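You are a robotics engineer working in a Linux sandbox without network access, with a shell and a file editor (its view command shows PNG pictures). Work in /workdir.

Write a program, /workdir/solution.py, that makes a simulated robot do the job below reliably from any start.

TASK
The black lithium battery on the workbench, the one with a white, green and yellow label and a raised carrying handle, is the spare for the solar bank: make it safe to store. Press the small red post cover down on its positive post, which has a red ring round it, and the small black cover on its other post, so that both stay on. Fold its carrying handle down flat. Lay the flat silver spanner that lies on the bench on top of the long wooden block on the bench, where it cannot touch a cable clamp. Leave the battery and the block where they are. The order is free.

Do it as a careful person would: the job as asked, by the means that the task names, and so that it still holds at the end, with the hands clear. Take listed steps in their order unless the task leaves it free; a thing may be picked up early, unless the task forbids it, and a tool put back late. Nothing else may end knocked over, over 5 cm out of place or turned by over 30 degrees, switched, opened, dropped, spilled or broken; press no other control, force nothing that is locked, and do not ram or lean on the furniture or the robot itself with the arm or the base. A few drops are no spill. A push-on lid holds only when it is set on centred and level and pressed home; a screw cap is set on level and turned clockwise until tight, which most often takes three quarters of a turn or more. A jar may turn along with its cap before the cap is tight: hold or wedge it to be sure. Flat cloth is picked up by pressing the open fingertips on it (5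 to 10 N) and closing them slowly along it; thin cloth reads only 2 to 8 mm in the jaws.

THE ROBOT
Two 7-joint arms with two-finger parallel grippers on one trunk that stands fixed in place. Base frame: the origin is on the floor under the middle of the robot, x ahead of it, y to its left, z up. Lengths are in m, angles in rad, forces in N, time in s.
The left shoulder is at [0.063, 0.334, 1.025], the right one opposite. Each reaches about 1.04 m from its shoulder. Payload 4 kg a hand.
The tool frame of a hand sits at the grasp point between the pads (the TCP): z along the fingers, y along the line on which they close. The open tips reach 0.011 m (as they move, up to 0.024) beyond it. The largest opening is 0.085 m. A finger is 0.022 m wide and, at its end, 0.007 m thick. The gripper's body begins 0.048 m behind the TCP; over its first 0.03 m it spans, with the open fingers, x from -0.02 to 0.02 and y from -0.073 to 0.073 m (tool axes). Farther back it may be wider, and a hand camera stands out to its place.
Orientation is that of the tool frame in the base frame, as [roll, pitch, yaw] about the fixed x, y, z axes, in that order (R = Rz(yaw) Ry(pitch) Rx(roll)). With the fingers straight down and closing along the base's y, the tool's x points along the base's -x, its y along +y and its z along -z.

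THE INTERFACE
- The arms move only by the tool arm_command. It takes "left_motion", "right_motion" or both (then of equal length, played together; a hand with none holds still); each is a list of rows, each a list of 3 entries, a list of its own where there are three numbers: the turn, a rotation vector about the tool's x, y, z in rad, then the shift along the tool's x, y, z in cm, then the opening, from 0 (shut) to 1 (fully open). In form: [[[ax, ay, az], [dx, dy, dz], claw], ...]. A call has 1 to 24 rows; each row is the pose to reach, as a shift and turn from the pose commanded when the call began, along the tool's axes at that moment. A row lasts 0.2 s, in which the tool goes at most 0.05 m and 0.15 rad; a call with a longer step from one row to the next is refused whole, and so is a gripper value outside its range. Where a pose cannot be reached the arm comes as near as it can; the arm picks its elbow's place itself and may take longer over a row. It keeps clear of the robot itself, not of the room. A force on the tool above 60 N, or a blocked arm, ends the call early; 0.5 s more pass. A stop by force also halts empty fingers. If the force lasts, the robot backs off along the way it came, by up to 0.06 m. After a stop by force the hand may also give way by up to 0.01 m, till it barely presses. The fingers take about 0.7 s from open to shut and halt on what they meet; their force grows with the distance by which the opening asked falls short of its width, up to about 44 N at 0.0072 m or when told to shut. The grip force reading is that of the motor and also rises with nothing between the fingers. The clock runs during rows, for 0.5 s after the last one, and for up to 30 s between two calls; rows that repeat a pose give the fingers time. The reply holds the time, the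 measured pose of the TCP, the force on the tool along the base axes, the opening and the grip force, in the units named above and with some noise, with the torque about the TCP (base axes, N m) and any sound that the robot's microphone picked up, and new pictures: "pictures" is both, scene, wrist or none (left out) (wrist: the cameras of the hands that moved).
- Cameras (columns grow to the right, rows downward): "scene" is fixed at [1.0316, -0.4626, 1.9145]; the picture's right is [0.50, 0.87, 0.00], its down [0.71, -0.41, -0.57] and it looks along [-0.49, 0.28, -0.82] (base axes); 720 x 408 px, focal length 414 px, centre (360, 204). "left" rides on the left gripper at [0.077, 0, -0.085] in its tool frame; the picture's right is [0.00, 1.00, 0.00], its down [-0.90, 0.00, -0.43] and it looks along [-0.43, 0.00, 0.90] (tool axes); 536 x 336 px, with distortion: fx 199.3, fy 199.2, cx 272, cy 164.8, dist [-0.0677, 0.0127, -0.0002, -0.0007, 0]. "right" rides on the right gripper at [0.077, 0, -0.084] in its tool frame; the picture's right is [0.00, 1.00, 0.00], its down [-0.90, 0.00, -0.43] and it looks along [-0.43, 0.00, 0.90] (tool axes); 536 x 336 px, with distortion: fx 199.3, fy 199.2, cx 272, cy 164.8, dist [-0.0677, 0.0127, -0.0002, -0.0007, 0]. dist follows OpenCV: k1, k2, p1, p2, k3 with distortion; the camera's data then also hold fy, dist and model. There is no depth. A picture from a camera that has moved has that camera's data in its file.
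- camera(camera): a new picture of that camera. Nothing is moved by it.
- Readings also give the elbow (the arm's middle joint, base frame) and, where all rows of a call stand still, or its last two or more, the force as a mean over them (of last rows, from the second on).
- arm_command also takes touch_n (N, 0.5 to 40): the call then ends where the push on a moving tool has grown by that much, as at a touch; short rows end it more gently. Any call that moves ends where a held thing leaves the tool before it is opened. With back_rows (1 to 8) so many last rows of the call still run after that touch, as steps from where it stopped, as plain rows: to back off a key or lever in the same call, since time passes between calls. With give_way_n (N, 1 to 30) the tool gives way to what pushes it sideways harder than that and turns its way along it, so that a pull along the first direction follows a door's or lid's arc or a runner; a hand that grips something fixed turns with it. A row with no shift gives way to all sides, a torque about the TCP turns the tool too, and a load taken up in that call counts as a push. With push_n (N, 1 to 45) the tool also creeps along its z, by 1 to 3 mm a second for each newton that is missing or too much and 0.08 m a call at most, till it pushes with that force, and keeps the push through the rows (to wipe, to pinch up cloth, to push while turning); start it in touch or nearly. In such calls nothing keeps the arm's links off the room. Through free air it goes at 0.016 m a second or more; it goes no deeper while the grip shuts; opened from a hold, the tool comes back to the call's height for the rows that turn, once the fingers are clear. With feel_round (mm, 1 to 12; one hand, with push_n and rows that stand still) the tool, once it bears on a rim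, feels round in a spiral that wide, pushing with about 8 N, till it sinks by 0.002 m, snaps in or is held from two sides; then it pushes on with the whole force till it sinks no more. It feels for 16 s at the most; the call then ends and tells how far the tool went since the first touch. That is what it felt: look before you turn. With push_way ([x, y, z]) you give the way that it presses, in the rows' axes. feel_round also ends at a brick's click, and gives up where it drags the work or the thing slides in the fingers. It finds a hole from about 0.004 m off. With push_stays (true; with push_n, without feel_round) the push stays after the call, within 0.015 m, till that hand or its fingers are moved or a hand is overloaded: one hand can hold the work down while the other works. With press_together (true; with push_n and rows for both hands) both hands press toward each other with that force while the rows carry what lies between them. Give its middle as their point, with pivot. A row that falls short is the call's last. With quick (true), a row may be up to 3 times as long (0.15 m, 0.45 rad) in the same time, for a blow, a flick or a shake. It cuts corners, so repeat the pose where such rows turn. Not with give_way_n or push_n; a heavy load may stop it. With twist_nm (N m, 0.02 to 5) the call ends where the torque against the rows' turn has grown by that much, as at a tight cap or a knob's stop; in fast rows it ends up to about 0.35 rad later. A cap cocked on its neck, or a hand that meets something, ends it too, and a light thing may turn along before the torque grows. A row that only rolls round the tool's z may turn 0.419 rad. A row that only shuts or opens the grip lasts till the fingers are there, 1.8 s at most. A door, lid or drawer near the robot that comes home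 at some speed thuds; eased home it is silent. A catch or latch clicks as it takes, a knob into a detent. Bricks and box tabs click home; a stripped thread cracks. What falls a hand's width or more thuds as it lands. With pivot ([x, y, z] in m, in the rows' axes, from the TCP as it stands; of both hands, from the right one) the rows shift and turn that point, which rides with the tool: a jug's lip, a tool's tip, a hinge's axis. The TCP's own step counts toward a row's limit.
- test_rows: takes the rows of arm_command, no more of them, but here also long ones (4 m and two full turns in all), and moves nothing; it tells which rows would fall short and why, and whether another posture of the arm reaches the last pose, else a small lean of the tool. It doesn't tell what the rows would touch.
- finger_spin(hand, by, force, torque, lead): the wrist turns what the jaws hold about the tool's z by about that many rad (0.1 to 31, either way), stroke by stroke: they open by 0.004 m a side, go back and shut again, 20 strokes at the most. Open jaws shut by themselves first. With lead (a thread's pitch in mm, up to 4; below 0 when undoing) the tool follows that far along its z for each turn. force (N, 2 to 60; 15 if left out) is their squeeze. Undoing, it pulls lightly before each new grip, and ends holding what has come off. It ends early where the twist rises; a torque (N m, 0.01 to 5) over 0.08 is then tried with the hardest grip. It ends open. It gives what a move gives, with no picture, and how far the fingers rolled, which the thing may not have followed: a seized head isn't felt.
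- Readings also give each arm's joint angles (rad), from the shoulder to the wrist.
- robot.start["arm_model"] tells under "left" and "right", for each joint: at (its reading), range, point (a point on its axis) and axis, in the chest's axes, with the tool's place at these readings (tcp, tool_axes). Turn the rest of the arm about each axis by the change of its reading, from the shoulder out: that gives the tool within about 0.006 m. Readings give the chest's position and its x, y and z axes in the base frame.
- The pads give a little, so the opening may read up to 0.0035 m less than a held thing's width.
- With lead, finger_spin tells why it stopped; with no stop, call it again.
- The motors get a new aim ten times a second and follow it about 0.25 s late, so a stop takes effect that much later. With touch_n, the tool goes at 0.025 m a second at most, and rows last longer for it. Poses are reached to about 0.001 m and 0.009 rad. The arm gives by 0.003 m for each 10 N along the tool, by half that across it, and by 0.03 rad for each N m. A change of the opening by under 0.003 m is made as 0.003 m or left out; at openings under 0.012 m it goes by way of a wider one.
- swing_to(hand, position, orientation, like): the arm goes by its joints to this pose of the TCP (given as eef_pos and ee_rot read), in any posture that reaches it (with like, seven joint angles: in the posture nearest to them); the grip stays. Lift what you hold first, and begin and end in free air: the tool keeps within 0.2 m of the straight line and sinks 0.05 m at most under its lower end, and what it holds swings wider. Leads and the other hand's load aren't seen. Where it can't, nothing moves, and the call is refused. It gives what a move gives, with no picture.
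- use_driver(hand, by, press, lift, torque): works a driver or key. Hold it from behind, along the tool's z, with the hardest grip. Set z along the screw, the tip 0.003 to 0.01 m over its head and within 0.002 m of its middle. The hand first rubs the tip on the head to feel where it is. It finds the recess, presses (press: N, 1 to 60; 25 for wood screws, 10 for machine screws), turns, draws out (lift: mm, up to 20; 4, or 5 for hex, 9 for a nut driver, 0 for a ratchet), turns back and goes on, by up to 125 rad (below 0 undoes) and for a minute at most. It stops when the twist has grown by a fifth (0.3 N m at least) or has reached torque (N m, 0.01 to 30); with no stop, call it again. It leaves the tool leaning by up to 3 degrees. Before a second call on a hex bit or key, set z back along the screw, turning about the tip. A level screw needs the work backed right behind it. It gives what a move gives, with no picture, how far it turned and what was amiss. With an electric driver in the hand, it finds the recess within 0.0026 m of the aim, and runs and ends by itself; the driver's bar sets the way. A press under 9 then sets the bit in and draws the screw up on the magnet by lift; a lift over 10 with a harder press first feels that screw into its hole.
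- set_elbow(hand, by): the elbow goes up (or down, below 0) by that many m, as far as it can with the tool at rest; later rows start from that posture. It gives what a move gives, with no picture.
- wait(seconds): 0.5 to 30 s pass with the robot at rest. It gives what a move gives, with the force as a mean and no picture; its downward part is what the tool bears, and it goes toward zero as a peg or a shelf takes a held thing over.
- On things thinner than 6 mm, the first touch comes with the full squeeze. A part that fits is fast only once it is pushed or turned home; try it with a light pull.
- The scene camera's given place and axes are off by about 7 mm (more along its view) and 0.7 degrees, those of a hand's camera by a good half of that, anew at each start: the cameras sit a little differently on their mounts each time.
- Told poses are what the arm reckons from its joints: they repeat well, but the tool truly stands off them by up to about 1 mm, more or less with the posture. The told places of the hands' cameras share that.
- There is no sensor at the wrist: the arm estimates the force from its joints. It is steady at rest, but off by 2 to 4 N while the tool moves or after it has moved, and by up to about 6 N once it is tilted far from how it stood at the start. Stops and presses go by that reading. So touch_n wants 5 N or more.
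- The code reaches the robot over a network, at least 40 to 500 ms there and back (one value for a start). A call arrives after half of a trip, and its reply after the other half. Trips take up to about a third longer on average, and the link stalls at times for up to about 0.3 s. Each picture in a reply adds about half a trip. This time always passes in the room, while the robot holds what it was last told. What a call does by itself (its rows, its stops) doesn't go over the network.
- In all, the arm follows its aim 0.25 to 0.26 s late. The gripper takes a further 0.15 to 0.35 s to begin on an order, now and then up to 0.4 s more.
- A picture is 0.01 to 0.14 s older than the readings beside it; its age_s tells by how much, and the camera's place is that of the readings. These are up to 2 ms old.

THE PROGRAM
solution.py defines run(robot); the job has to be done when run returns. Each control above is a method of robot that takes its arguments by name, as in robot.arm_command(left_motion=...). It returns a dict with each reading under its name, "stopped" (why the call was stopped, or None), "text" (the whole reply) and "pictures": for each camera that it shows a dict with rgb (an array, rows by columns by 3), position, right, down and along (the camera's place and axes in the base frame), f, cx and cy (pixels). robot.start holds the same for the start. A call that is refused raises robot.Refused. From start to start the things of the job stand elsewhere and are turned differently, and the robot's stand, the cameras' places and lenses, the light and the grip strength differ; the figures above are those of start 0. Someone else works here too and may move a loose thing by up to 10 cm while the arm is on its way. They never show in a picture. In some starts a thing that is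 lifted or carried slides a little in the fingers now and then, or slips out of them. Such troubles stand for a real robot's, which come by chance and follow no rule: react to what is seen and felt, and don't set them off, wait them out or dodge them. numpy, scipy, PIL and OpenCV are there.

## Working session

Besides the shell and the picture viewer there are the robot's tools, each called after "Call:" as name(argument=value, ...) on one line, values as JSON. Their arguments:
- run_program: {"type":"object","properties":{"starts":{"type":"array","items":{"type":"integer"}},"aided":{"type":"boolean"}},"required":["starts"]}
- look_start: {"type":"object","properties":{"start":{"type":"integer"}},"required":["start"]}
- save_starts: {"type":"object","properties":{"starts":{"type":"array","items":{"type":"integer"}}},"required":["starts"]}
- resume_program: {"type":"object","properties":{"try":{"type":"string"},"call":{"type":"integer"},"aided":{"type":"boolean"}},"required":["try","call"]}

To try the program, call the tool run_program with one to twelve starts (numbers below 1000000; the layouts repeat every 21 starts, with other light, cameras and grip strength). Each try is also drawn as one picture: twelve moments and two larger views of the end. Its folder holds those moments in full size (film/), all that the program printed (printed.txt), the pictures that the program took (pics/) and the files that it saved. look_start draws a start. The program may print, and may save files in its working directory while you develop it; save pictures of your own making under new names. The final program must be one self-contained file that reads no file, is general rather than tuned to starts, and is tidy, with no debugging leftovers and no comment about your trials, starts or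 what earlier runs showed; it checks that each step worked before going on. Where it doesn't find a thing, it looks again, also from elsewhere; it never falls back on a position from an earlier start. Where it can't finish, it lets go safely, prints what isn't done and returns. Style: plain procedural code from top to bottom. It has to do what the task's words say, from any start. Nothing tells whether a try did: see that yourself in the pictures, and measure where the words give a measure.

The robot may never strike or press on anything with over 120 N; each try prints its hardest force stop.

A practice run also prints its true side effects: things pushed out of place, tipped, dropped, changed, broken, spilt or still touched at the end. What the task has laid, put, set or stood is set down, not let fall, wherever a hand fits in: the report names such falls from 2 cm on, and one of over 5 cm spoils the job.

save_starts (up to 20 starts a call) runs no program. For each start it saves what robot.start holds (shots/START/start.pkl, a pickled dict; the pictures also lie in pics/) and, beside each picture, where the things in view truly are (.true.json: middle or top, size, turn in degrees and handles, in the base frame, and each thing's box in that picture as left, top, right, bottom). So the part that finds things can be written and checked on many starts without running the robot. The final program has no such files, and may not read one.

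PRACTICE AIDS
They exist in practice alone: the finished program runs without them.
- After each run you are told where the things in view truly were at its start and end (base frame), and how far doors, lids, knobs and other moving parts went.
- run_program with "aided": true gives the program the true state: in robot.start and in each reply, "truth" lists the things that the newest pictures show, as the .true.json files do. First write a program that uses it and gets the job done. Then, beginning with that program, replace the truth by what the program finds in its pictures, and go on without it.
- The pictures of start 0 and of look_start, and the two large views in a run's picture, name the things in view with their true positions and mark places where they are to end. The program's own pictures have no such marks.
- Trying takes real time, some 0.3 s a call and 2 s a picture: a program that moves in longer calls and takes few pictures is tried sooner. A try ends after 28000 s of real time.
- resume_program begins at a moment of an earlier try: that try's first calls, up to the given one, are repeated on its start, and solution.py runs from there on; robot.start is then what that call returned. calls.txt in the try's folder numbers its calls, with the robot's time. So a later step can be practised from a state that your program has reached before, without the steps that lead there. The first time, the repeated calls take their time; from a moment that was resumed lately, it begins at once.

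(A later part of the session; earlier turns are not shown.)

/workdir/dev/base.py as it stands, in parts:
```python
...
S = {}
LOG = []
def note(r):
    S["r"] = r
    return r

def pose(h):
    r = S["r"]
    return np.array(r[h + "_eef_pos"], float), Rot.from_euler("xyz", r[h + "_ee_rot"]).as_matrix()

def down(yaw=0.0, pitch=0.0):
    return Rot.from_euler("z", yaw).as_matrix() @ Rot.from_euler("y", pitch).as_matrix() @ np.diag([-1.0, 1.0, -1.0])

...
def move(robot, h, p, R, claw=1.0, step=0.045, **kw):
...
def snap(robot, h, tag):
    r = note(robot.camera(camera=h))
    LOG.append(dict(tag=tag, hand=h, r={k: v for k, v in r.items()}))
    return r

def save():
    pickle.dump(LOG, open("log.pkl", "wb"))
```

```bash
cd /workdir; python3 - <<'EOF'
s=open('dev/base.py').read()
s=s.replace('''    r = note(robot.camera(camera=h))
    LOG.append(dict(tag=tag, hand=h, r={k: v for k, v in r.items()}))
    return r''','''    r = robot.camera(camera=h)
    LOG.append(dict(tag=tag, hand=h, r=dict(S["r"], pictures=r["pictures"], truth=r.get("truth"))))
    return S["r"]''')
s=s.replace('''def down(yaw=0.0, pitch=0.0):
    return Rot.from_euler("z", yaw).as_matrix() @ Rot.from_euler("y", pitch).as_matrix() @ np.diag([-1.0, 1.0, -1.0])''','''def down(yaw=0.0, lean=0.0):
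    return Rot.from_euler("z", yaw).as_matrix() @ Rot.from_euler("y", -lean).as_matrix() @ np.diag([1.0, -1.0, -1.0])

def swing(robot, h, p, R, like=None):
    kw = {} if like is None else dict(like=list(like))
    r = note(robot.swing_to(hand=h, position=list(map(float, p)), orientation=Rot.from_matrix(R).as_euler("xyz").tolist(), **kw))
    q, Q = pose(h)
    print(h, "swing", np.round(p, 4), "err", np.round((q - p) * 1000, 1), "rot", np.round(Rot.from_matrix(Q @ R.T).as_rotvec(), 3), r["stopped"], r[h + "_ft_force"], r["time_s"], r[h + "_joint angles"])
    return r''')
open('dev/base.py','w').write(s)
EOF
cat dev/base.py > solution.py; cat >> solution.py <<'EOF'

def run(robot):
    note(robot.start)
    r = swing(robot, "left", [0.48, 0.40, 1.25], down(0, 0.2), [0, 0.2, 0, 1.0, 0, 1.8, 0])
    print(r["text"])
    r = snap(robot, "left", "L0")
    swing(robot, "right", [0.48, -0.30, 1.25], down(0, 0.2), [1.57, -0.2, 1.57, 1.0, 0, 1.8, 0])
    snap(robot, "right", "R0")
    move(robot, "right", [0.54, -0.12, 1.05], down())
    snap(robot, "right", "R1")
    move(robot, "right", [0.54, -0.12, 0.90], down(np.pi/2))
    snap(robot, "right", "R2")
    move(robot, "right", [0.54, -0.12, 0.86], down(np.pi/2))
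    snap(robot, "right", "R3")
    move(robot, "right", [0.54, -0.12, 0.845], down(np.pi/2))
    snap(robot, "right", "R4")
    move(robot, "right", [0.54, -0.12, 0.845], down(np.pi/2), 0.0)
    r = snap(robot, "right", "R5"); print(r["text"])
    move(robot, "right", [0.54, -0.12, 1.12], down(), 0.0)
    r = snap(robot, "right", "R6"); print(r["text"])
    move(robot, "right", [0.46, 0.0, 1.07], down(), 0.0)
    r = snap(robot, "right", "R7"); print(r["text"])
    move(robot, "left", [0.47, 0.30, 1.13], down())
    snap(robot, "left", "L1")
    move(robot, "left", [0.44, 0.28, 1.06], down())
    snap(robot, "left", "L2")
    snap(robot, "scene", "S")
    save()
EOF
python3 - <<'EOF'
import pickle
for s in (0,8,12):
    d=pickle.load(open(f'/workdir/shots/{s}/start.pkl','rb'))
    for h in ('left','right'):
        print(h); 
        for k,v in d['arm_model'][h].items(): print('  ',k,v)
EOF
```

```text
left
   at [0.59812, 0.19286, -0.05393, 1.03323, 0.011, 1.9148, 2.4939]
   range [[-3.05433, 3.05433], [-2.19911, 2.19911], [-3.05433, 3.05433], [0.03491, 2.53073], [-3.05433, 3.05433], [-2.04204, 2.04204], [-3.05433, 3.05433]]
   point [[0.06, 0.33, -0.1284], [0.063, 0.3344, 0.0], [0.0999, 0.317, 0.2065], [0.1294, 0.2892, 0.413], [0.282, 0.1659, 0.4836], [0.3614, 0.1056, 0.5194], [0.3614, 0.1054, 0.352]]
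   axis [[0.0, 0.0, -1.0], [0.5631, 0.8264, 0.0], [0.1583, -0.1079, 0.9815], [0.6061, 0.7953, -0.0103], [0.7506, -0.5676, 0.3383], [0.6031, 0.7976, 0.0], [0.0008, -0.0006, -1.0]]
   slides [False, False, False, False, False, False, False]
   tcp [0.3615, 0.1053, 0.2099]
   tool_axes [[-1.0, -0.0003, -0.0008], [-0.0003, 1.0, -0.0006], [0.0008, -0.0006, -1.0]]
right
   at [1.76924, -0.18954, 1.04126, 1.22854, 0.18047, 2.00329, 2.48256]
   range [[-3.05433, 3.05433], [-2.19911, 2.19911], [-3.05433, 3.05433], [0.03491, 2.53073], [-3.05433, 3.05433], [-2.04204, 2.04204], [-3.05433, 3.05433]]
   point [[0.06, -0.33, -0.1284], [0.0653, -0.3289, 0.0], [0.0793, -0.3665, 0.2066], [0.0829, -0.4007, 0.4143], [0.2282, -0.2801, 0.5027], [0.3041, -0.221, 0.5471], [0.304, -0.2209, 0.3796]]
   axis [[0.0, 0.0, 1.0], [-0.9804, -0.1972, 0.0], [-0.0371, 0.1846, -0.9821], [-0.6623, 0.7314, 0.1625], [-0.7174, -0.5565, -0.4192], [-0.6127, 0.7903, -0.0004], [-0.0002, 0.0003, 1.0]]
   slides [False, False, False, False, False, False, False]
   tcp [0.3041, -0.2209, 0.2376]
   tool_axes [[-1.0, -0.0005, -0.0002], [-0.0005, 1.0, -0.0003], [0.0002, -0.0003, -1.0]]
left
   at [0.50615, 0.15935, -0.11345, 0.99327, 0.0192, 1.98776, 2.53108]
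   range [[-3.05433, 3.05433], [-2.19911, 2.19911], [-3.05433, 3.05433], [0.03491, 2.53073], [-3.05433, 3.05433], [-2.04204, 2.04204], [-3.05433, 3.05433]]
   point [[0.06, 0.33, -0.1284], [0.0626, 0.3347, 0.0], [0.0949, 0.3241, 0.2077], [0.1204, 0.3027, 0.4155], [0.2727, 0.1884, 0.5005], [0.3519, 0.1328, 0.5436], [0.352, 0.1324, 0.3762]]
   axis [[0.0, 0.0, -1.0], [0.4849, 0.8746, 0.0], [0.1387, -0.0769, 0.9873], [0.5796, 0.8147, -0.018], [0.7485, -0.5235, 0.407], [0.5733, 0.8194, -0.0004], [0.0016, -0.0016, -1.0]]
   slides [False, False, False, False, False, False, False]
   tcp [0.3523, 0.1322, 0.2341]
   tool_axes [[-1.0, -0.0001, -0.0016], [-0.0001, 1.0, -0.0016], [0.0016, -0.0016, -1.0]]
right
   at [0.50196, 0.08343, -0.05864, 1.16466, 0.00768, 1.89229, 2.58396]
   range [[-3.05433, 3.05433], [-2.19911, 2.19911], [-3.05433, 3.05433], [0.03491, 2.53073], [-3.05433, 3.05433], [-2.04204, 2.04204], [-3.05433, 3.05433]]
   point [[0.06, -0.33, -0.1284], [0.0626, -0.3347, 0.0], [0.081, -0.3319, 0.2096], [0.093, -0.318, 0.4193], [0.2572, -0.2079, 0.4855], [0.3423, -0.1545, 0.5191], [0.3426, -0.1545, 0.3517]]
   axis [[0.0, 0.0, 1.0], [-0.4812, 0.8766, 0.0], [-0.073, -0.0401, -0.9965], [-0.5315, 0.8471, 0.0049], [-0.8041, -0.5027, -0.3173], [-0.5295, 0.8483, -0.0023], [-0.0024, 0.0013, 1.0]]
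   slides [False, False, False, False, False, False, False]
   tcp [0.3429, -0.1547, 0.2096]
   tool_axes [[-1.0, -0.0002, -0.0024], [-0.0002, 1.0, -0.0013], [0.0024, -0.0013, -1.0]]
left
   at [0.77964, 0.41504, -0.03752, 0.7196, 0.01623, 2.0094, 2.3356]
   range [[-3.05433, 3.05433], [-2.19911, 2.19911], [-3.05433, 3.05433], [0.03491, 2.53073], [-3.05433, 3.05433], [-2.04204, 2.04204], [-3.05433, 3.05433]]
   point [[0.06, 0.33, -0.1284], [0.0638, 0.3338, 0.0], [0.1286, 0.2787, 0.1925], [0.1843, 0.2147, 0.3851], [0.3103, 0.0739, 0.4733], [0.3766, 0.0044, 0.5181], [0.3761, 0.0045, 0.3507]]
   axis [[0.0, 0.0, -1.0], [0.7031, 0.7111, 0.0], [0.2867, -0.2835, 0.9151], [0.727, 0.6865, -0.0152], [0.6268, -0.6545, 0.4227], [0.7224, 0.6915, -0.0005], [-0.0018, 0.0012, -1.0]]
   slides [False, False, False, False, False, False, False]
   tcp [0.3759, 0.0047, 0.2086]
   tool_axes [[-1.0, 0.0013, 0.0018], [0.0013, 1.0, 0.0012], [-0.0018, 0.0012, -1.0]]
right
   at [1.10968, -0.1857, 0.56025, 1.24704, 0.11153, 2.05041, 2.63632]
   range [[-3.05433, 3.05433], [-2.19911, 2.19911], [-3.05433, 3.05433], [0.03491, 2.53073], [-3.05433, 3.05433], [-2.04204, 2.04204], [-3.05433, 3.05433]]
   point [[0.06, -0.33, -0.1284], [0.0648, -0.3324, 0.0], [0.0532, -0.37, 0.2068], [0.0326, -0.3994, 0.4141], [0.191, -0.3044, 0.5109], [0.2732, -0.2587, 0.5597], [0.2731, -0.2587, 0.3922]]
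   axis [[0.0, 0.0, 1.0], [-0.8956, 0.4449, 0.0], [0.0822, 0.1654, -0.9828], [-0.5263, 0.8446, 0.0981], [-0.7762, -0.4301, -0.461], [-0.4844, 0.8748, -0.0006], [0.0001, 0.0008, 1.0]]
   slides [False, False, False, False, False, False, False]
   tcp [0.273, -0.2588, 0.2502]
   tool_axes [[-1.0, -0.0004, 0.0001], [-0.0004, 1.0, -0.0008], [-0.0001, -0.0008, -1.0]]
```

```bash
cd /workdir; sed -i 's/\[1.57, -0.2, 1.57, 1.0, 0, 1.8, 0\]/[0, 0.2, 0, 1.0, 0, 1.8, 0]/' solution.py
```

```text
(no output)
```

Call:
run_program(starts=[8], aided=true)

```text
start 8: the program ran to its end; ended at 40 s after 23 calls; force stops 0; side effects: lithium red cover is still touched; picture: runs/004_start8/film.png
truly, at the start (base frame, m): lithium battery middle [0.507, 0.137, 0.917], turned -176.0 degrees; handle of battery zero four two one middle [0.519, 0.138, 1.056], turned to 90.0 degrees (shut 0.0, open 92.0); spanner middle [0.591, -0.311, 0.823], turned 108.0 degrees; long wood block middle [0.454, -0.507, 0.839], turned 67.0 degrees; gauge button of battery zero four two one middle [0.46, 0.097, 1.012], slid to -0.0 (shut 0.0, open 0.002); red post cover middle [0.54, -0.12, 0.832], turned -90.0 degrees
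truly, at the end (base frame, m): lithium battery middle [0.517, 0.145, 0.917], turned -172.0 degrees; handle of battery zero four two one middle [0.529, 0.146, 1.056], turned to 89.9 degrees (shut 0.0, open 92.0); spanner middle [0.591, -0.311, 0.823], turned 108.0 degrees; long wood block middle [0.454, -0.507, 0.839], turned 67.0 degrees; red post cover middle [0.465, 0.0, 1.057], turned 180.0 degrees; gauge button of battery zero four two one middle [0.473, 0.102, 1.012], slid to -0.0 (shut 0.0, open 0.002); black post cover middle [0.53, 0.45, 0.832], turned -90.0 degrees; wing nut of the left red link clamp middle [0.648, 0.42, 0.827], turned to 0.0 degrees (shut 0.0, open 180.0); left red link clamp middle [0.665, 0.391, 0.827], turned -90.0 degrees; red link cable middle [0.673, 0.14, 0.826]; middle bench drawer middle [0.591, 0.33, 0.701], slid to 0.0 (shut 0.0, open 0.36); left black link clamp middle [0.735, 0.391, 0.827], turned -90.0 degrees; black link cable middle [0.743, 0.14, 0.826]; multimeter dial middle [0.735, 0.515, 0.861], turned to 0.0 degrees (shut -50.0, open 50.0)
truly, parts that move: handle of battery zero four two one turns from 0 (shut) to 92 (open) degrees: 90 at the start, 89.9 to 90 on the way, 89.9 at the end; gauge button of battery zero four two one slides from 0 (shut) to 2 (open) mm: -0 at the start, -0 to -0 on the way, -0 at the end; wing nut of the right red link clamp turns from 0 (shut) to 180 (open) degrees: -0 at the start, -0 to -0 on the way, -0 at the end; wing nut of the black inverter clamp turns from 0 (shut) to 180 (open) degrees: 0 at the start, 0 to 0 on the way, 0 at the end; wing nut of the right black link clamp turns from 0 (shut) to 180 (open) degrees: -0 at the start, -0 to -0 on the way, -0 at the end; right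 bench drawer slides from 0 (shut) to 360 (open) mm: 0 at the start, 0 to 0 on the way, 0 at the end; wing nut of the left red link clamp turns from 0 (shut) to 180 (open) degrees: 0 at the start, 0 to 0 on the way, 0 at the end; multimeter dial turns from -50 (shut) to 50 (open) degrees: 0 at the start, 0 to 0 on the way, 0 at the end
nger_force: 0.1
right_joint angles: [0.169, 0.752, -0.415, 1.508, 0.361, 0.956, 0.885]
right_elbow: [0.342, -0.288, 1.3339]
right joints allow a turn about the tool's z of: [4.887, -2.618]
chest position: [-0.0, -0.0002, 1.0247]
chest axes: [[1.0, 0.0, 0.0001], [0.0, 1.0, 0.0004], [-0.0001, -0.0004, 1.0]]
right move [ 0.54 -0.12  1.12] err [ 1.  14.9  1.3] rot [-0.021  0.004 -0.007] None [3.4, -1.2, -1.4] 0.026 [0.415, 0.564, -0.066, 0.848, 0.052, 1.742, -0.469]
time_s: 32.7
left_eef_pos: [0.4801, 0.3999, 1.25]
left_ee_rot: [-3.138, -0.201, -0.005]
left_ft_force: [0.9, -1.4, -0.4]
left_wrist_torque: [0.21, 0.06, 0.14]
left_opening: 0.0853
left_finger_force: 0.0
left_joint angles: [-0.115, 0.169, 0.106, 1.031, -0.061, 1.744, 0.208]
left_elbow: [0.1299, 0.344, 1.4392]
right_eef_pos: [0.541, -0.1051, 1.1213]
right_ee_rot: [3.121, 0.004, -0.007]
right_ft_force: [3.4, -1.2, -1.4]
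right_wrist_torque: [0.11, 0.57, -0.15]
right_opening: 0.026
right_finger_force: 43.0
right_joint angles: [0.415, 0.564, -0.066, 0.848, 0.052, 1.742, -0.469]
right_elbow: [0.2678, -0.2439, 1.38]
right joints allow a turn about the tool's z of: [2.793, -3.84]
chest position: [0.0001, 0.0001, 1.0247]
chest axes: [[1.0, 0.0, 0.0], [0.0, 1.0, 0.0], [0.0, 0.0, 1.0]]
right move [0.46 0.   1.07] err [ 0.3  0.4 -0.1] rot [-0.009  0.002 -0.007] None [1.6, -1.6, -0.6] 0.026 [0.639, 0.52, -0.098, 1.089, 0.054, 1.543, -0.731]
time_s: 34.8
left_eef_pos: [0.4801, 0.3999, 1.2499]
left_ee_rot: [-3.14, -0.201, -0.005]
left_ft_force: [1.1, -1.6, -0.3]
left_wrist_torque: [0.2, 0.06, 0.13]
left_opening: 0.0853
left_finger_force: 0.0
left_joint angles: [-0.117, 0.169, 0.106, 1.031, -0.061, 1.745, 0.208]
left_elbow: [0.1299, 0.344, 1.4392]
right_eef_pos: [0.4603, 0.0004, 1.0699]
right_ee_rot: [3.133, 0.002, -0.007]
right_ft_force: [1.6, -1.6, -0.6]
right_wrist_torque: [0.18, 0.22, -0.12]
right_opening: 0.026
right_finger_force: 43.0
right_joint angles: [0.639, 0.52, -0.098, 1.089, 0.054, 1.543, -0.731]
right_elbow: [0.2301, -0.21, 1.39]
right joints allow a turn about the tool's z of: [2.618, -4.189]
chest position: [0.0001, 0.0001, 1.0247]
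chest axes: [[1.0, 0.0, 0.0], [0.0, 1.0, 0.0], [0.0, 0.0, 1.0]]
left move [0.47 0.3  1.13] err [-0.3 -0.2  0.3] rot [0.002 0.    0.007] None [0.0, 0.2, -0.4] 0.0853 [0.082, 0.232, 0.014, 1.323, -0.002, 1.588, -0.075]
left move [0.44 0.28 1.06] err [ 0.5 -0.4  0. ] rot [-0.001 -0.002 -0.   ] None [1.4, 0.3, -0.7] 0.0853 [0.119, 0.183, -0.012, 1.609, 0.003, 1.347, -0.131]
```

```bash
cd /workdir/runs/004_start8; ls . pics film; grep -E "move|swing" printed.txt; cat calls.txt | cut -c1-200; cd pics; python3 -c "
import cv2,numpy as np,glob
fs=[f for f in sorted(glob.glob('*.png')) if 'scene' not in f and not f.startswith('000')]
print(fs)
ims=[cv2.imread(f) for f in fs]
while len(ims)%3: ims.append(np.zeros_like(ims[0]))
cv2.imwrite('/tmp/m.png',np.vstack([np.hstack(ims[i:i+3]) for i in range(0,len(ims),3)]))
"
```

```text
.:
calls.txt
film
film.png
log.pkl
pics
printed.txt
solution.py

film:
00_0s.png
01_8s.png
02_8s.png
03_17s.png
04_24s.png
05_24s.png
06_29s.png
07_29s.png
08_35s.png
09_40s.png
10_40s.png
11_40s.png

pics:
000_left.json
000_left.png
000_right.json
000_right.png
000_scene.json
000_scene.png
003_left.json
003_left.png
006_right.json
006_right.png
008_right.json
008_right.png
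011_right.json
011_right.png
013_right.json
013_right.png
015_right.json
015_right.png
018_right.json
018_right.png
020_right.json
020_right.png
023_right.json
023_right.png
025_left.json
025_left.png
027_left.json
027_left.png
028_scene.json
028_scene.png
left swing [0.48 0.4  1.25] err [-0.3  0.   0.1] rot [ 0.002 -0.001 -0.003] None [1.7, -2.2, 0.7] 7.6 [-0.117, 0.169, 0.106, 1.031, -0.061, 1.745, 0.208]
right swing [ 0.48 -0.3   1.25] err [-0.1  0.1 -0.4] rot [-0.002  0.003  0.003] None [2.5, 0.5, -0.9] 16.8 [0.108, 0.159, 0.037, 1.044, 0.009, 1.742, -0.068]
right move [ 0.54 -0.12  1.05] err [1.2 0.2 1.3] rot [-0.003  0.    -0.003] None [1.3, -0.6, 1.1] 0.0853 [0.356, 0.534, -0.103, 1.126, 0.056, 1.485, -0.454]
right move [ 0.54 -0.12  0.9 ] err [ 0.6  0.3 -0.8] rot [ 0.004 -0.001  0.001] None [1.0, 0.3, 0.1] 0.0853 [0.148, 0.688, -0.452, 1.435, 0.314, 1.091, 0.918]
right move [ 0.54 -0.12  0.86] err [ 1.9 -2.8  4.4] rot [ 0.04  -0.002 -0.003] None [0.8, -7.4, 9.6] 0.0853 [0.117, 0.726, -0.452, 1.496, 0.314, 0.976, 0.925]
right move [ 0.54  -0.12   0.845] err [-1.9 -3.  -5. ] rot [-0.005  0.002  0.   ] None [0.2, -9.9, 2.3] 0.0853 [0.166, 0.759, -0.417, 1.513, 0.356, 0.949, 0.881]
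right move [ 0.54  -0.12   0.845] err [ 0.  -3.5 -0.6] rot [-0.012 -0.007  0.01 ] None [-0.4, -15.0, -0.6] 0.0264 [0.169, 0.752, -0.415, 1.508, 0.361, 0.956, 0.885]
right move [ 0.54 -0.12  1.12] err [ 1.  14.9  1.3] rot [-0.021  0.004 -0.007] None [3.4, -1.2, -1.4] 0.026 [0.415, 0.564, -0.066, 0.848, 0.052, 1.742, -0.469]
right move [0.46 0.   1.07] err [ 0.3  0.4 -0.1] rot [-0.009  0.002 -0.007] None [1.6, -1.6, -0.6] 0.026 [0.639, 0.52, -0.098, 1.089, 0.054, 1.543, -0.731]
left move [0.47 0.3  1.13] err [-0.3 -0.2  0.3] rot [0.002 0.    0.007] None [0.0, 0.2, -0.4] 0.0853 [0.082, 0.232, 0.014, 1.323, -0.002, 1.588, -0.075]
left move [0.44 0.28 1.06] err [ 0.5 -0.4  0. ] rot [-0.001 -0.002 -0.   ] None [1.4, 0.3, -0.7] 0.0853 [0.119, 0.183, -0.012, 1.609, 0.003, 1.347, -0.131]
1 7.6 s swing_to
2 7.9 s camera
3 16.8 s swing_to
4 17.1 s camera
5 19.6 s arm_command
6 19.9 s camera
7 23.5 s arm_command
8 23.9 s camera
9 25.1 s arm_command
10 25.4 s camera
11 26.7 s arm_command
12 27.0 s camera
13 28.8 s arm_command
14 29.1 s camera
15 32.7 s arm_command
16 33.0 s camera
17 34.8 s arm_command
18 35.2 s camera
19 37.1 s arm_command
20 37.5 s camera
21 38.9 s arm_command
22 39.3 s camera
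23 39.8 s camera
['003_left.png', '006_right.png', '008_right.png', '011_right.png', '013_right.png', '015_right.png', '018_right.png', '020_right.png', '023_right.png', '025_left.png', '027_left.png']
```

View /tmp/m.png

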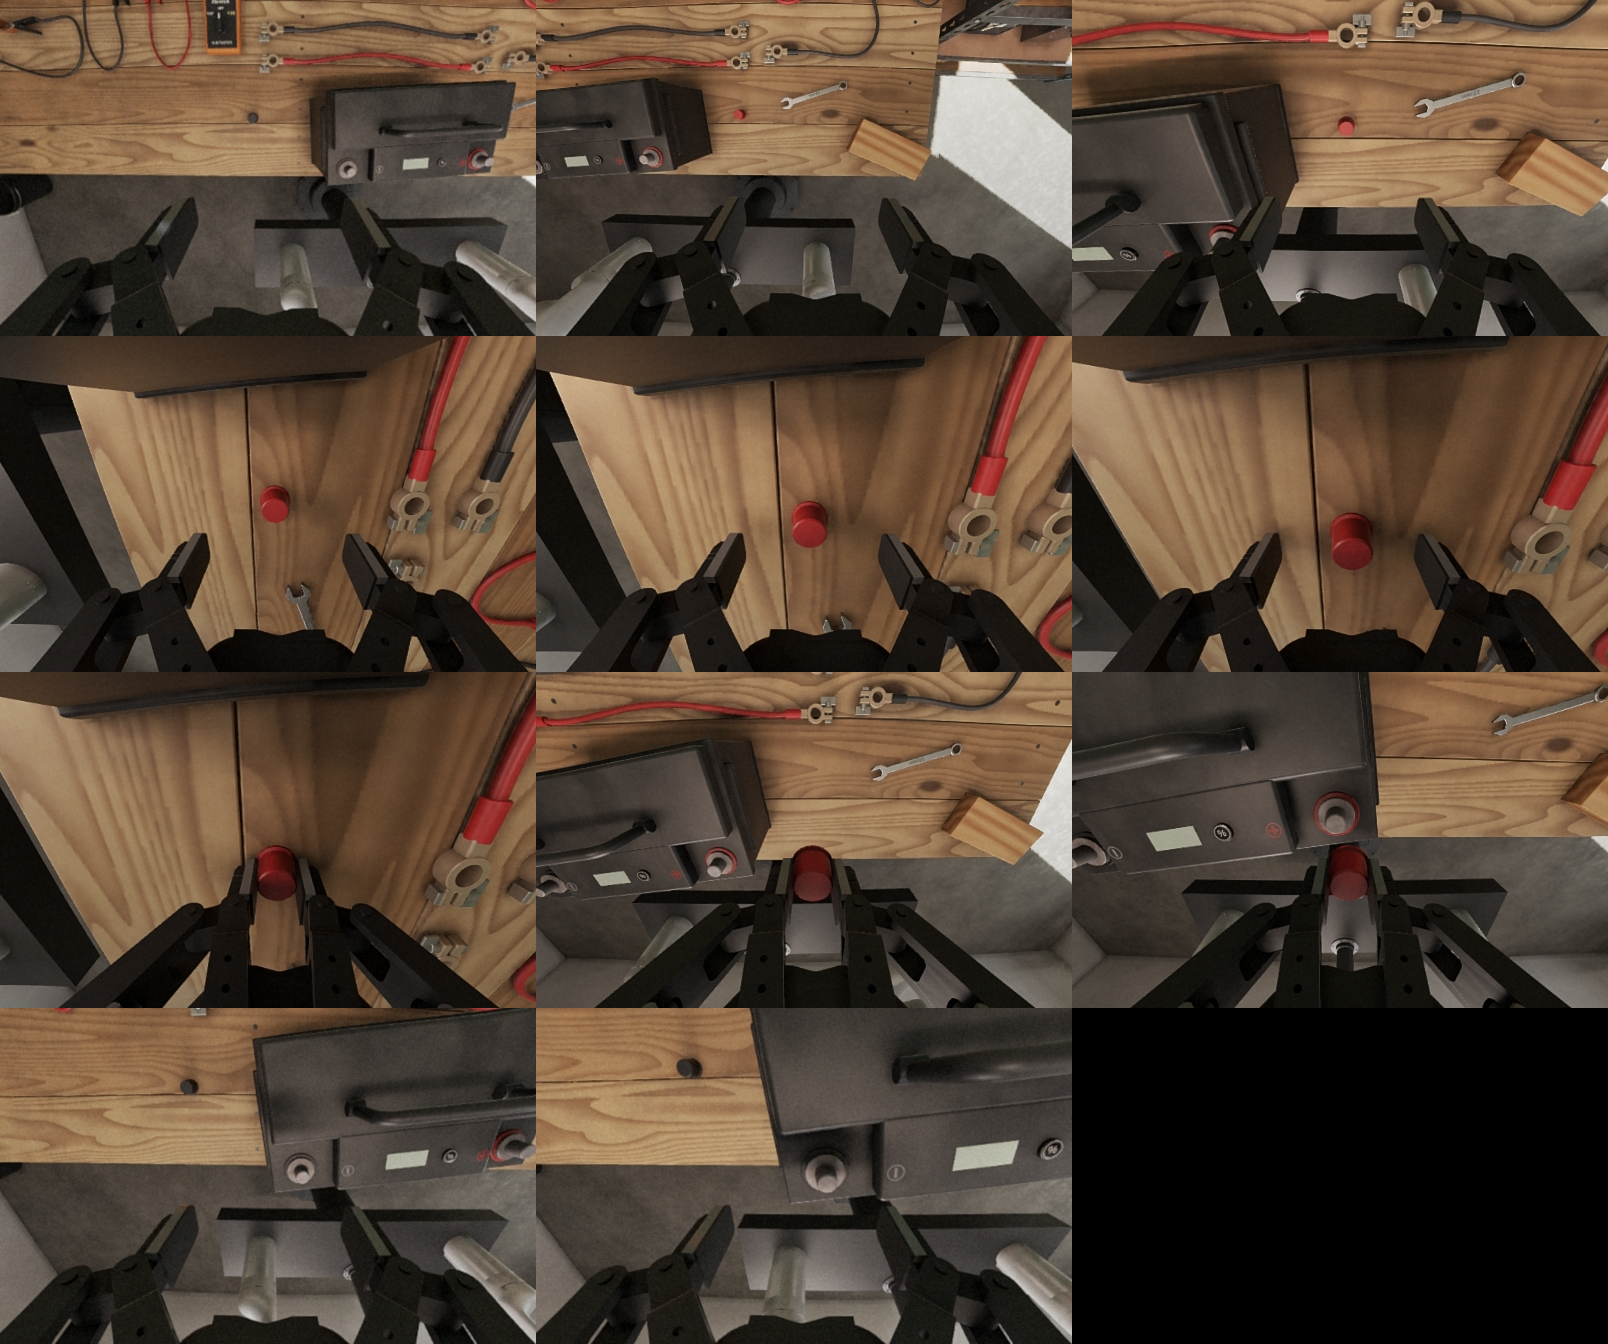

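View /workdir/runs/004_start8/film.png

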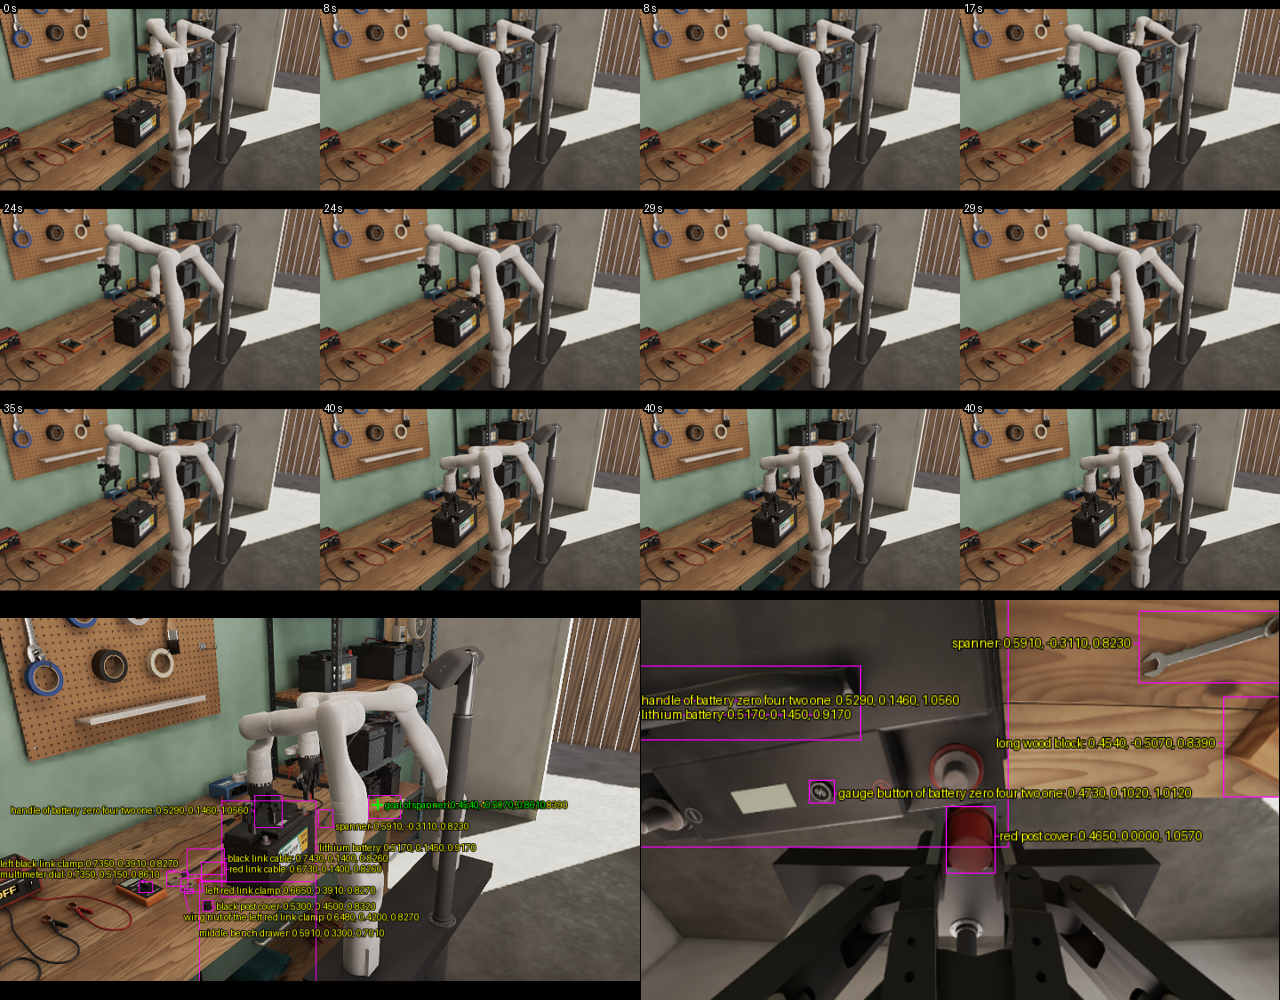

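```bash
cd /workdir; cat dev/base.py > solution.py; cat >> solution.py <<'EOF'

def run(robot):
    note(robot.start)
    LOG.append(dict(tag="start", hand=None, r=dict(truth=robot.start.get("truth"))))
    for h, s in (("left", 1), ("right", -1)):
        swing(robot, h, [0.45, s * 0.55, 1.21], down(0, 0.3), [-0.5, 0.2, 0, 1.0, 0, 1.8, 0])
    for h, s in (("left", 1), ("right", -1)):
        views = [([0.45, s * 0.55, 1.21], down(0, 0.3)),
                 ([0.50, s * 0.42, 1.17], down(s * np.pi / 2, 0.2)),
                 ([0.47, s * 0.32, 1.21], down(0, 0.3)),
                 ([0.45, s * 0.08, 1.21], down(0, 0.3)),
                 ([0.50, s * 0.30, 1.17], down(-s * np.pi / 2, 0.2)),
                 ([0.40, s * 0.42, 1.15], down(-s * 2.6, 0.0))]
        for k, (p, R) in enumerate(views):
            if k:
                move(robot, h, p, R)
            snap(robot, h, f"{h}{k}")
        move(robot, h, [0.40, s * 0.55, 1.21], down(0, 0.1))
    save()
EOF
```

```text
(no output)
```

Call:
run_program(starts=[0,11], aided=true)

```text
start 0: the program ran to its end; ended at 58 s after 26 calls; force stops 0; side effects: none; picture: runs/005_start0/film.png
truly, at the start (base frame, m): lithium battery middle [0.575, 0.011, 0.917], turned 4.0 degrees; handle of battery zero four two one middle [0.563, 0.01, 1.056], turned to 90.0 degrees (shut 0.0, open 92.0); spanner middle [0.567, -0.303, 0.823], turned 174.0 degrees; long wood block middle [0.571, -0.58, 0.839], turned 96.0 degrees
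truly, at the end (base frame, m): lithium battery middle [0.575, 0.011, 0.917], turned 4.0 degrees; handle of battery zero four two one middle [0.563, 0.01, 1.056], turned to 90.0 degrees (shut 0.0, open 92.0); spanner middle [0.567, -0.303, 0.823], turned 174.0 degrees; long wood block middle [0.571, -0.58, 0.839], turned 96.0 degrees
truly, parts that move: handle of battery zero four two one turns from 0 (shut) to 92 (open) degrees: 90 at the start, 90 to 90 on the way, 90 at the end; wing nut of the left red link clamp turns from 0 (shut) to 180 (open) degrees: 0 at the start, 0 to 0 on the way, 0 at the end; gauge button of battery zero four two one slides from 0 (shut) to 2 (open) mm: -0 at the start, -0 to -0 on the way, -0 at the end; wing nut of the black inverter clamp turns from 0 (shut) to 180 (open) degrees: 0 at the start, 0 to 0 on the way, 0 at the end; wing nut of the right red link clamp turns from 0 (shut) to 180 (open) degrees: -0 at the start, -0 to -0 on the way, -0 at the end
left swing [0.45 0.55 1.21] err [-0.3  0.6 -0.1] rot [-0.001 -0.002 -0.002] None [-0.1, -2.2, 0.4] 6.3 [-0.888, 0.166, -0.316, 1.204, -0.113, 1.527, 0.574]
right swing [ 0.45 -0.55  1.21] err [ 0.2 -0.5 -0.3] rot [ 0.002 -0.002  0.002] None [-1.3, 1.4, 0.3] 13.9 [-0.88, 0.166, -0.305, 1.204, -0.119, 1.527, 0.578]
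left move [0.5  0.42 1.17] err [ 0.  -0.6  0.2] rot [0.002 0.002 0.005] None [-0.4, 0.6, -0.4] 0.0853 [-0.215, 0.33, -0.241, 1.091, 0.283, 1.728, -1.543]
left move [0.47 0.32 1.21] err [0.1 0.6 0.5] rot [-0.002 -0.003 -0.002] None [0.4, -0.3, 1.2] 0.0853 [-0.398, 0.037, -0.443, 1.344, 0.028, 1.461, -0.04]
left move [0.45 0.08 1.21] err [0.3 0.4 1.1] rot [-0.003 -0.002  0.002] None [-0.5, -0.5, -0.3] 0.0853 [0.18, 0.264, -0.745, 1.136, 0.41, 1.604, -0.836]
left move [0.5  0.3  1.17] err [-0.1 -1.1 -0.3] rot [ 0.001  0.005 -0.001] None [0.2, -1.0, 0.8] 0.0853 [-0.585, 0.447, -0.935, 1.075, 0.166, 1.733, 1.311]
left move [0.4  0.42 1.15] err [ 0.5  0.9 -0.4] rot [ 0.001 -0.002 -0.004] None [1.3, -1.6, 0.0] 0.0853 [-1.23, 0.279, -1.297, 1.405, 0.271, 1.655, 2.571]
left move [0.4  0.55 1.21] err [-0.5  0.1  0.4] rot [-0.002  0.001  0.004] None [-0.7, -1.3, -0.5] 0.0853 [-1.098, 0.234, -0.67, 1.119, 0.101, 1.747, 0.466]
right move [ 0.5  -0.42  1.17] err [ 0.7 -0.2 -0.1] rot [-0.006  0.001 -0.001] None [-1.8, 0.1, -0.2] 0.0853 [-0.243, 0.333, -0.286, 1.093, 0.302, 1.728, -1.553]
right move [ 0.47 -0.32  1.21] err [-0.5  0.1  0.7] rot [0.002 0.002 0.   ] None [0.1, 0.0, -0.3] 0.0853 [-0.396, 0.04, -0.445, 1.339, 0.028, 1.468, -0.044]
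right move [ 0.45 -0.08  1.21] err [ 1.4 -1.1  0.9] rot [ 0.003  0.002 -0.002] None [-0.8, 1.9, -1.1] 0.0853 [0.185, 0.265, -0.733, 1.131, 0.405, 1.606, -0.831]
right move [ 0.5  -0.3   1.17] err [-0.7  1.1 -0.4] rot [-0.001 -0.004  0.001] None [0.8, 0.4, 0.7] 0.0853 [-0.586, 0.433, -0.92, 1.087, 0.152, 1.721, 1.323]
right move [ 0.4  -0.42  1.15] err [-0.6  0.7  0. ] rot [-0.001 -0.002 -0.001] None [0.2, 0.7, -0.2] 0.0853 [-1.223, 0.264, -1.272, 1.408, 0.255, 1.651, 2.581]
right move [ 0.4  -0.55  1.21] err [ 0.4 -0.5  0.1] rot [ 0.006 -0.001  0.001] None [-1.1, 2.2, -0.3] 0.0853 [-1.087, 0.234, -0.654, 1.117, 0.094, 1.747, 0.475]

start 11: the program ran to its end; ended at 64 s after 26 calls; force stops 0; side effects: none; picture: runs/005_start11/film.png
truly, at the start (base frame, m): lithium battery middle [0.59, 0.013, 0.917], turned 161.0 degrees; handle of battery zero four two one middle [0.601, 0.009, 1.056], turned to 90.0 degrees (shut 0.0, open 92.0); spanner middle [0.711, -0.311, 0.823], turned -88.0 degrees; long wood block middle [0.541, -0.4, 0.839], turned -101.0 degrees; gauge button of battery zero four two one middle [0.531, -0.005, 1.012], slid to -0.0 (shut 0.0, open 0.002)
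truly, at the end (base frame, m): lithium battery middle [0.59, 0.013, 0.917], turned 161.0 degrees; handle of battery zero four two one middle [0.601, 0.009, 1.056], turned to 90.0 degrees (shut 0.0, open 92.0); spanner middle [0.711, -0.311, 0.823], turned -88.0 degrees; long wood block middle [0.541, -0.4, 0.839], turned -101.0 degrees
truly, parts that move: handle of battery zero four two one turns from 0 (shut) to 92 (open) degrees: 90 at the start, 90 to 90 on the way, 90 at the end; gauge button of battery zero four two one slides from 0 (shut) to 2 (open) mm: -0 at the start, -0 to -0 on the way, -0 at the end; wing nut of the left red link clamp turns from 0 (shut) to 180 (open) degrees: 0 at the start, 0 to 0 on the way, 0 at the end; wing nut of the black inverter clamp turns from 0 (shut) to 180 (open) degrees: 0 at the start, 0 to 0 on the way, 0 at the end; wing nut of the right red link clamp turns from 0 (shut) to 180 (open) degrees: -0 at the start, -0 to -0 on the way, -0 at the end
left swing [0.45 0.55 1.21] err [-0.4  0.1  0.3] rot [-0.002  0.002 -0.004] None [0.6, 1.4, -0.5] 6.6 [-0.881, 0.168, -0.311, 1.201, -0.113, 1.532, 0.576]
right swing [ 0.45 -0.55  1.21] err [-0.2  0.1 -0.1] rot [-0.001  0.004 -0.   ] None [0.4, -2.0, 1.0] 13.6 [-0.887, 0.168, -0.321, 1.201, -0.106, 1.531, 0.569]
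left move [0.5  0.42 1.17] err [ 1.3  0.4 -0.6] rot [ 0.006 -0.005  0.007] None [1.2, 2.8, -2.0] 0.0852 [-0.243, 0.332, -0.286, 1.096, 0.3, 1.723, -1.56]
left move [0.47 0.32 1.21] err [-0.2  0.1  1. ] rot [-0.003  0.004 -0.008] None [-0.1, 2.3, -0.2] 0.0852 [-0.396, 0.044, -0.443, 1.333, 0.026, 1.473, -0.037]
left move [0.45 0.08 1.21] err [1.  1.1 0.1] rot [-0.003 -0.     0.001] None [-1.6, -0.1, -1.9] 0.0852 [0.182, 0.264, -0.738, 1.136, 0.405, 1.602, -0.831]
left move [0.5  0.3  1.17] err [-0.5  0.3  0.4] rot [0.001 0.002 0.006] None [1.2, 1.0, 1.2] 0.0852 [-0.588, 0.438, -0.927, 1.08, 0.157, 1.728, 1.314]
left move [0.4  0.42 1.15] err [-0.1  0.2  0.4] rot [-0.002 -0.004 -0.001] None [1.1, 0.4, 0.5] 0.0852 [-1.234, 0.271, -1.288, 1.407, 0.258, 1.651, 2.58]
left move [0.4  0.55 1.21] err [ 0.4 -0.2  0.8] rot [ 0.005  0.001 -0.002] None [-1.1, 0.8, -2.4] 0.0852 [-1.089, 0.232, -0.667, 1.119, 0.106, 1.745, 0.468]
right move [ 0.5  -0.42  1.17] err [ 0.5 -0.2  0.2] rot [-0.002 -0.002 -0.003] None [0.2, -0.6, 0.1] 0.0852 [-0.22, 0.328, -0.244, 1.093, 0.283, 1.724, -1.543]
right move [ 0.47 -0.32  1.21] err [-0.6 -0.3  0.1] rot [ 0.003 -0.004  0.001] None [1.3, -1.8, 0.6] 0.0852 [-0.405, 0.035, -0.447, 1.347, 0.024, 1.459, -0.038]
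right move [ 0.45 -0.08  1.21] err [ 0.5 -1.1 -0.1] rot [ 0.002 -0.002 -0.003] None [0.8, -0.3, 1.0] 0.0852 [0.178, 0.265, -0.747, 1.138, 0.412, 1.604, -0.838]
right move [ 0.5  -0.3   1.17] err [0.5 1.3 0.7] rot [ 0.001  0.004 -0.001] None [0.8, -1.0, 2.3] 0.0852 [-0.585, 0.447, -0.935, 1.072, 0.164, 1.733, 1.309]
right move [ 0.4  -0.42  1.15] err [ 0.4  0.4 -0.2] rot [-0.006 -0.002  0.002] None [0.2, -1.7, 1.1] 0.0852 [-1.234, 0.279, -1.306, 1.408, 0.274, 1.653, 2.564]
right move [ 0.4  -0.55  1.21] err [ 0.2 -0.9 -0.3] rot [0.004 0.002 0.002] None [-0.5, -0.7, 1.1] 0.0852 [-1.093, 0.239, -0.667, 1.114, 0.105, 1.751, 0.471]
```

```bash
cd /workdir; ls runs; cat > dev/mont.py <<'EOF'
import sys,cv2,numpy as np,glob,pickle
def mont(ims,n=3,out='/tmp/m.png'):
    ims=list(ims)
    H=max(i.shape[0] for i in ims); W=max(i.shape[1] for i in ims)
    ims=[np.pad(i if i.ndim==3 else np.dstack([i]*3),((0,H-i.shape[0]),(0,W-i.shape[1]),(0,0))) for i in ims]
    while len(ims)%n: ims.append(np.zeros_like(ims[0]))
    cv2.imwrite(out,np.vstack([np.hstack(ims[i:i+n]) for i in range(0,len(ims),n)]))
if __name__=='__main__':
    fs=[f for f in sorted(glob.glob(sys.argv[1]+'/pics/*.png')) if 'scene' not in f and '/000' not in f]
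    a=int(sys.argv[2]) if len(sys.argv)>2 else 0
    b=int(sys.argv[3]) if len(sys.argv)>3 else a+12
    print(len(fs))
    ims=[]
    for f in fs[a:b]:
        im=cv2.imread(f); cv2.putText(im,f.split('/')[-1][:-4],(4,330),0,0.5,(0,255,255),1); ims.append(im)
    mont(ims)
EOF
python3 dev/mont.py runs/005_start0
```

```text
003_start8
004_start8
005_start0
005_start11
12
```

View /tmp/m.png

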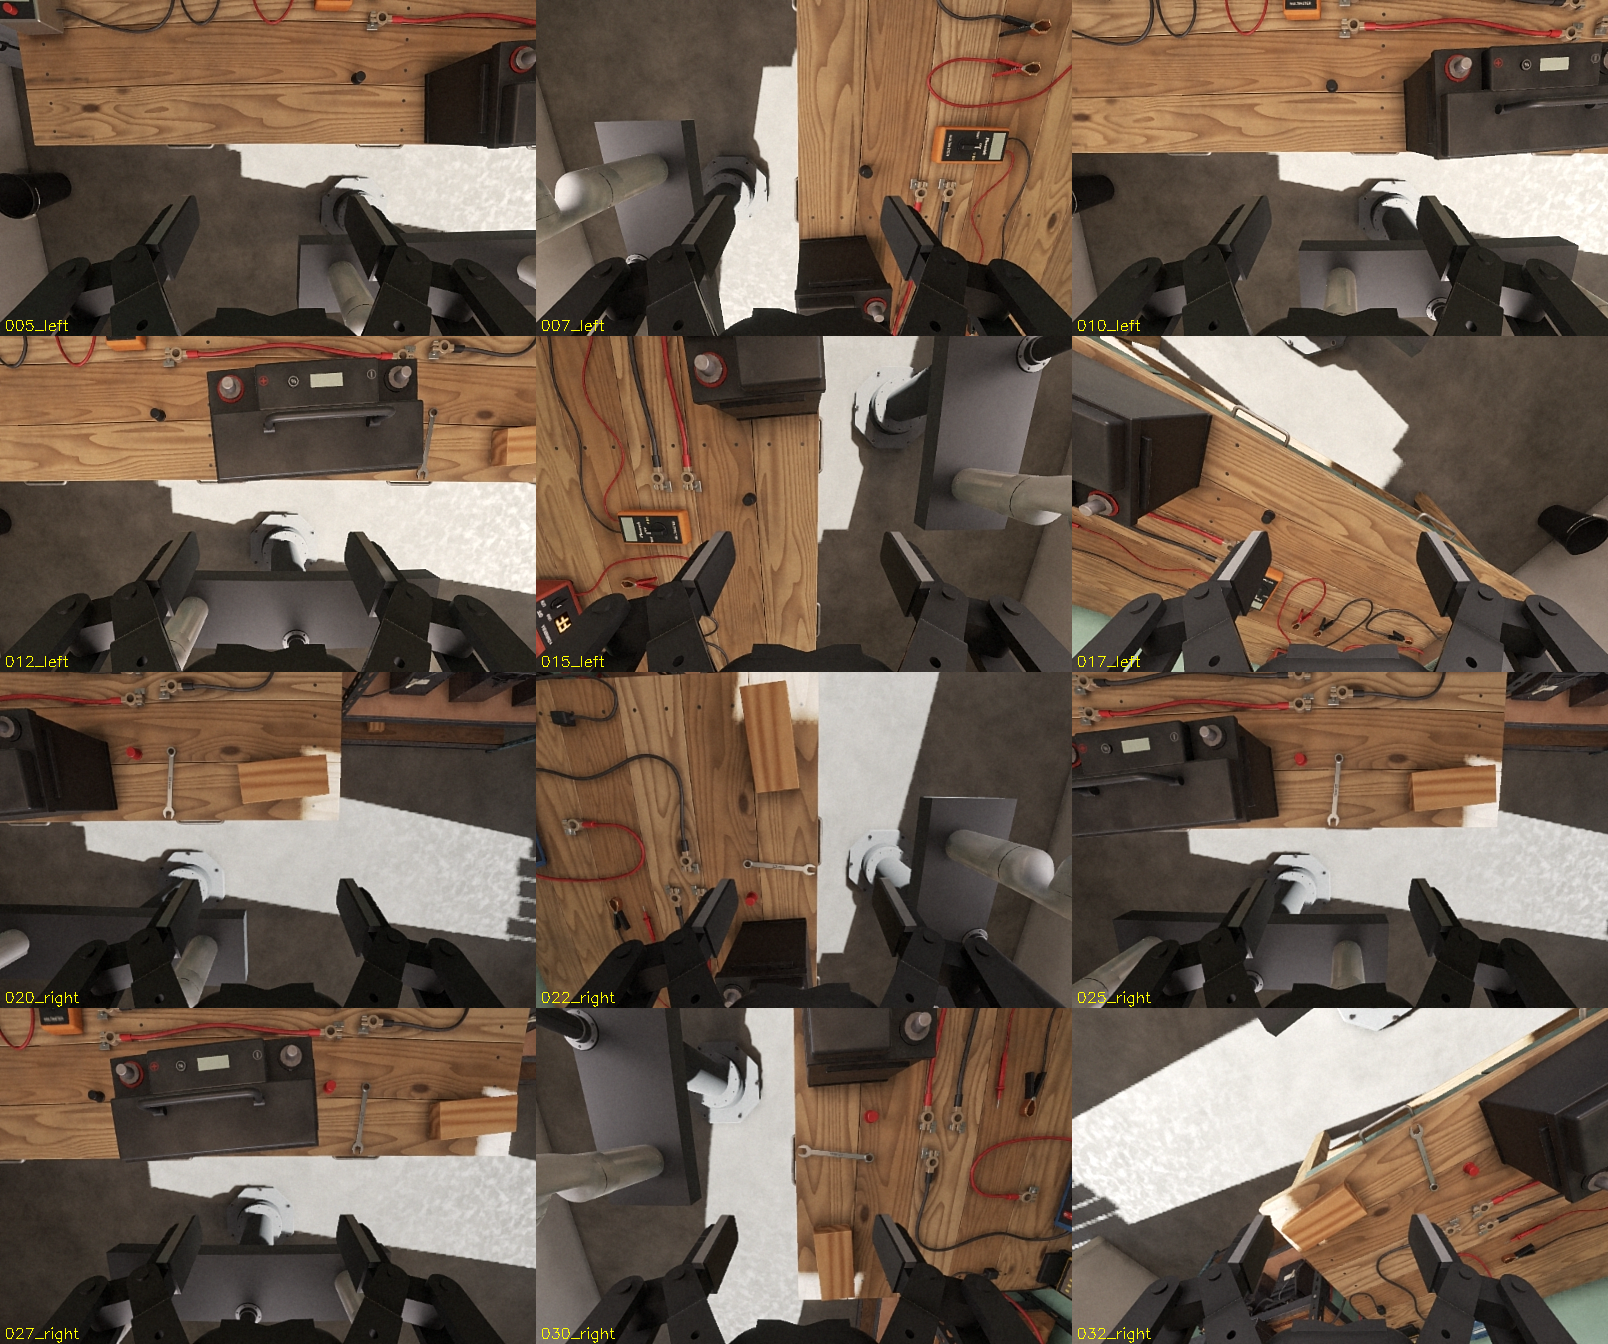

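```bash
cd /workdir; sed 's/^    print(h, "move".*$/    if np.linalg.norm(q - p) > 0.004: print(h, "short", p, q)/; s/^    print(h, "swing".*$//' dev/base.py > solution.py; cat >> solution.py <<'EOF'

def run(robot):
    note(robot.start)
    LOG.append(dict(tag="start", hand=None, r=dict(robot.start)))
    for h, s in (("left", 1), ("right", -1)):
        swing(robot, h, [0.52, s * 0.58, 1.20], down(0, 0.35), [-0.5, 0.2, 0, 1.0, 0, 1.8, 0])
    for h, s in (("left", 1), ("right", -1)):
        views = [([0.52, s * 0.58, 1.20], down(0, 0.35)),
                 ([0.56, s * 0.42, 1.16], down(s * np.pi / 2, 0.1)),
                 ([0.53, s * 0.32, 1.21], down(0, 0.35)),
                 ([0.50, s * 0.08, 1.22], down(0, 0.35)),
                 ([0.56, s * 0.35, 1.16], down(-s * np.pi / 2, 0.0))]
        for k, (p, R) in enumerate(views):
            if k:
                move(robot, h, p, R)
            snap(robot, h, f"{h}{k}")
        move(robot, h, [0.40, s * 0.55, 1.21], down(0, 0.1))
    save()
EOF
```

```text
(no output)
```

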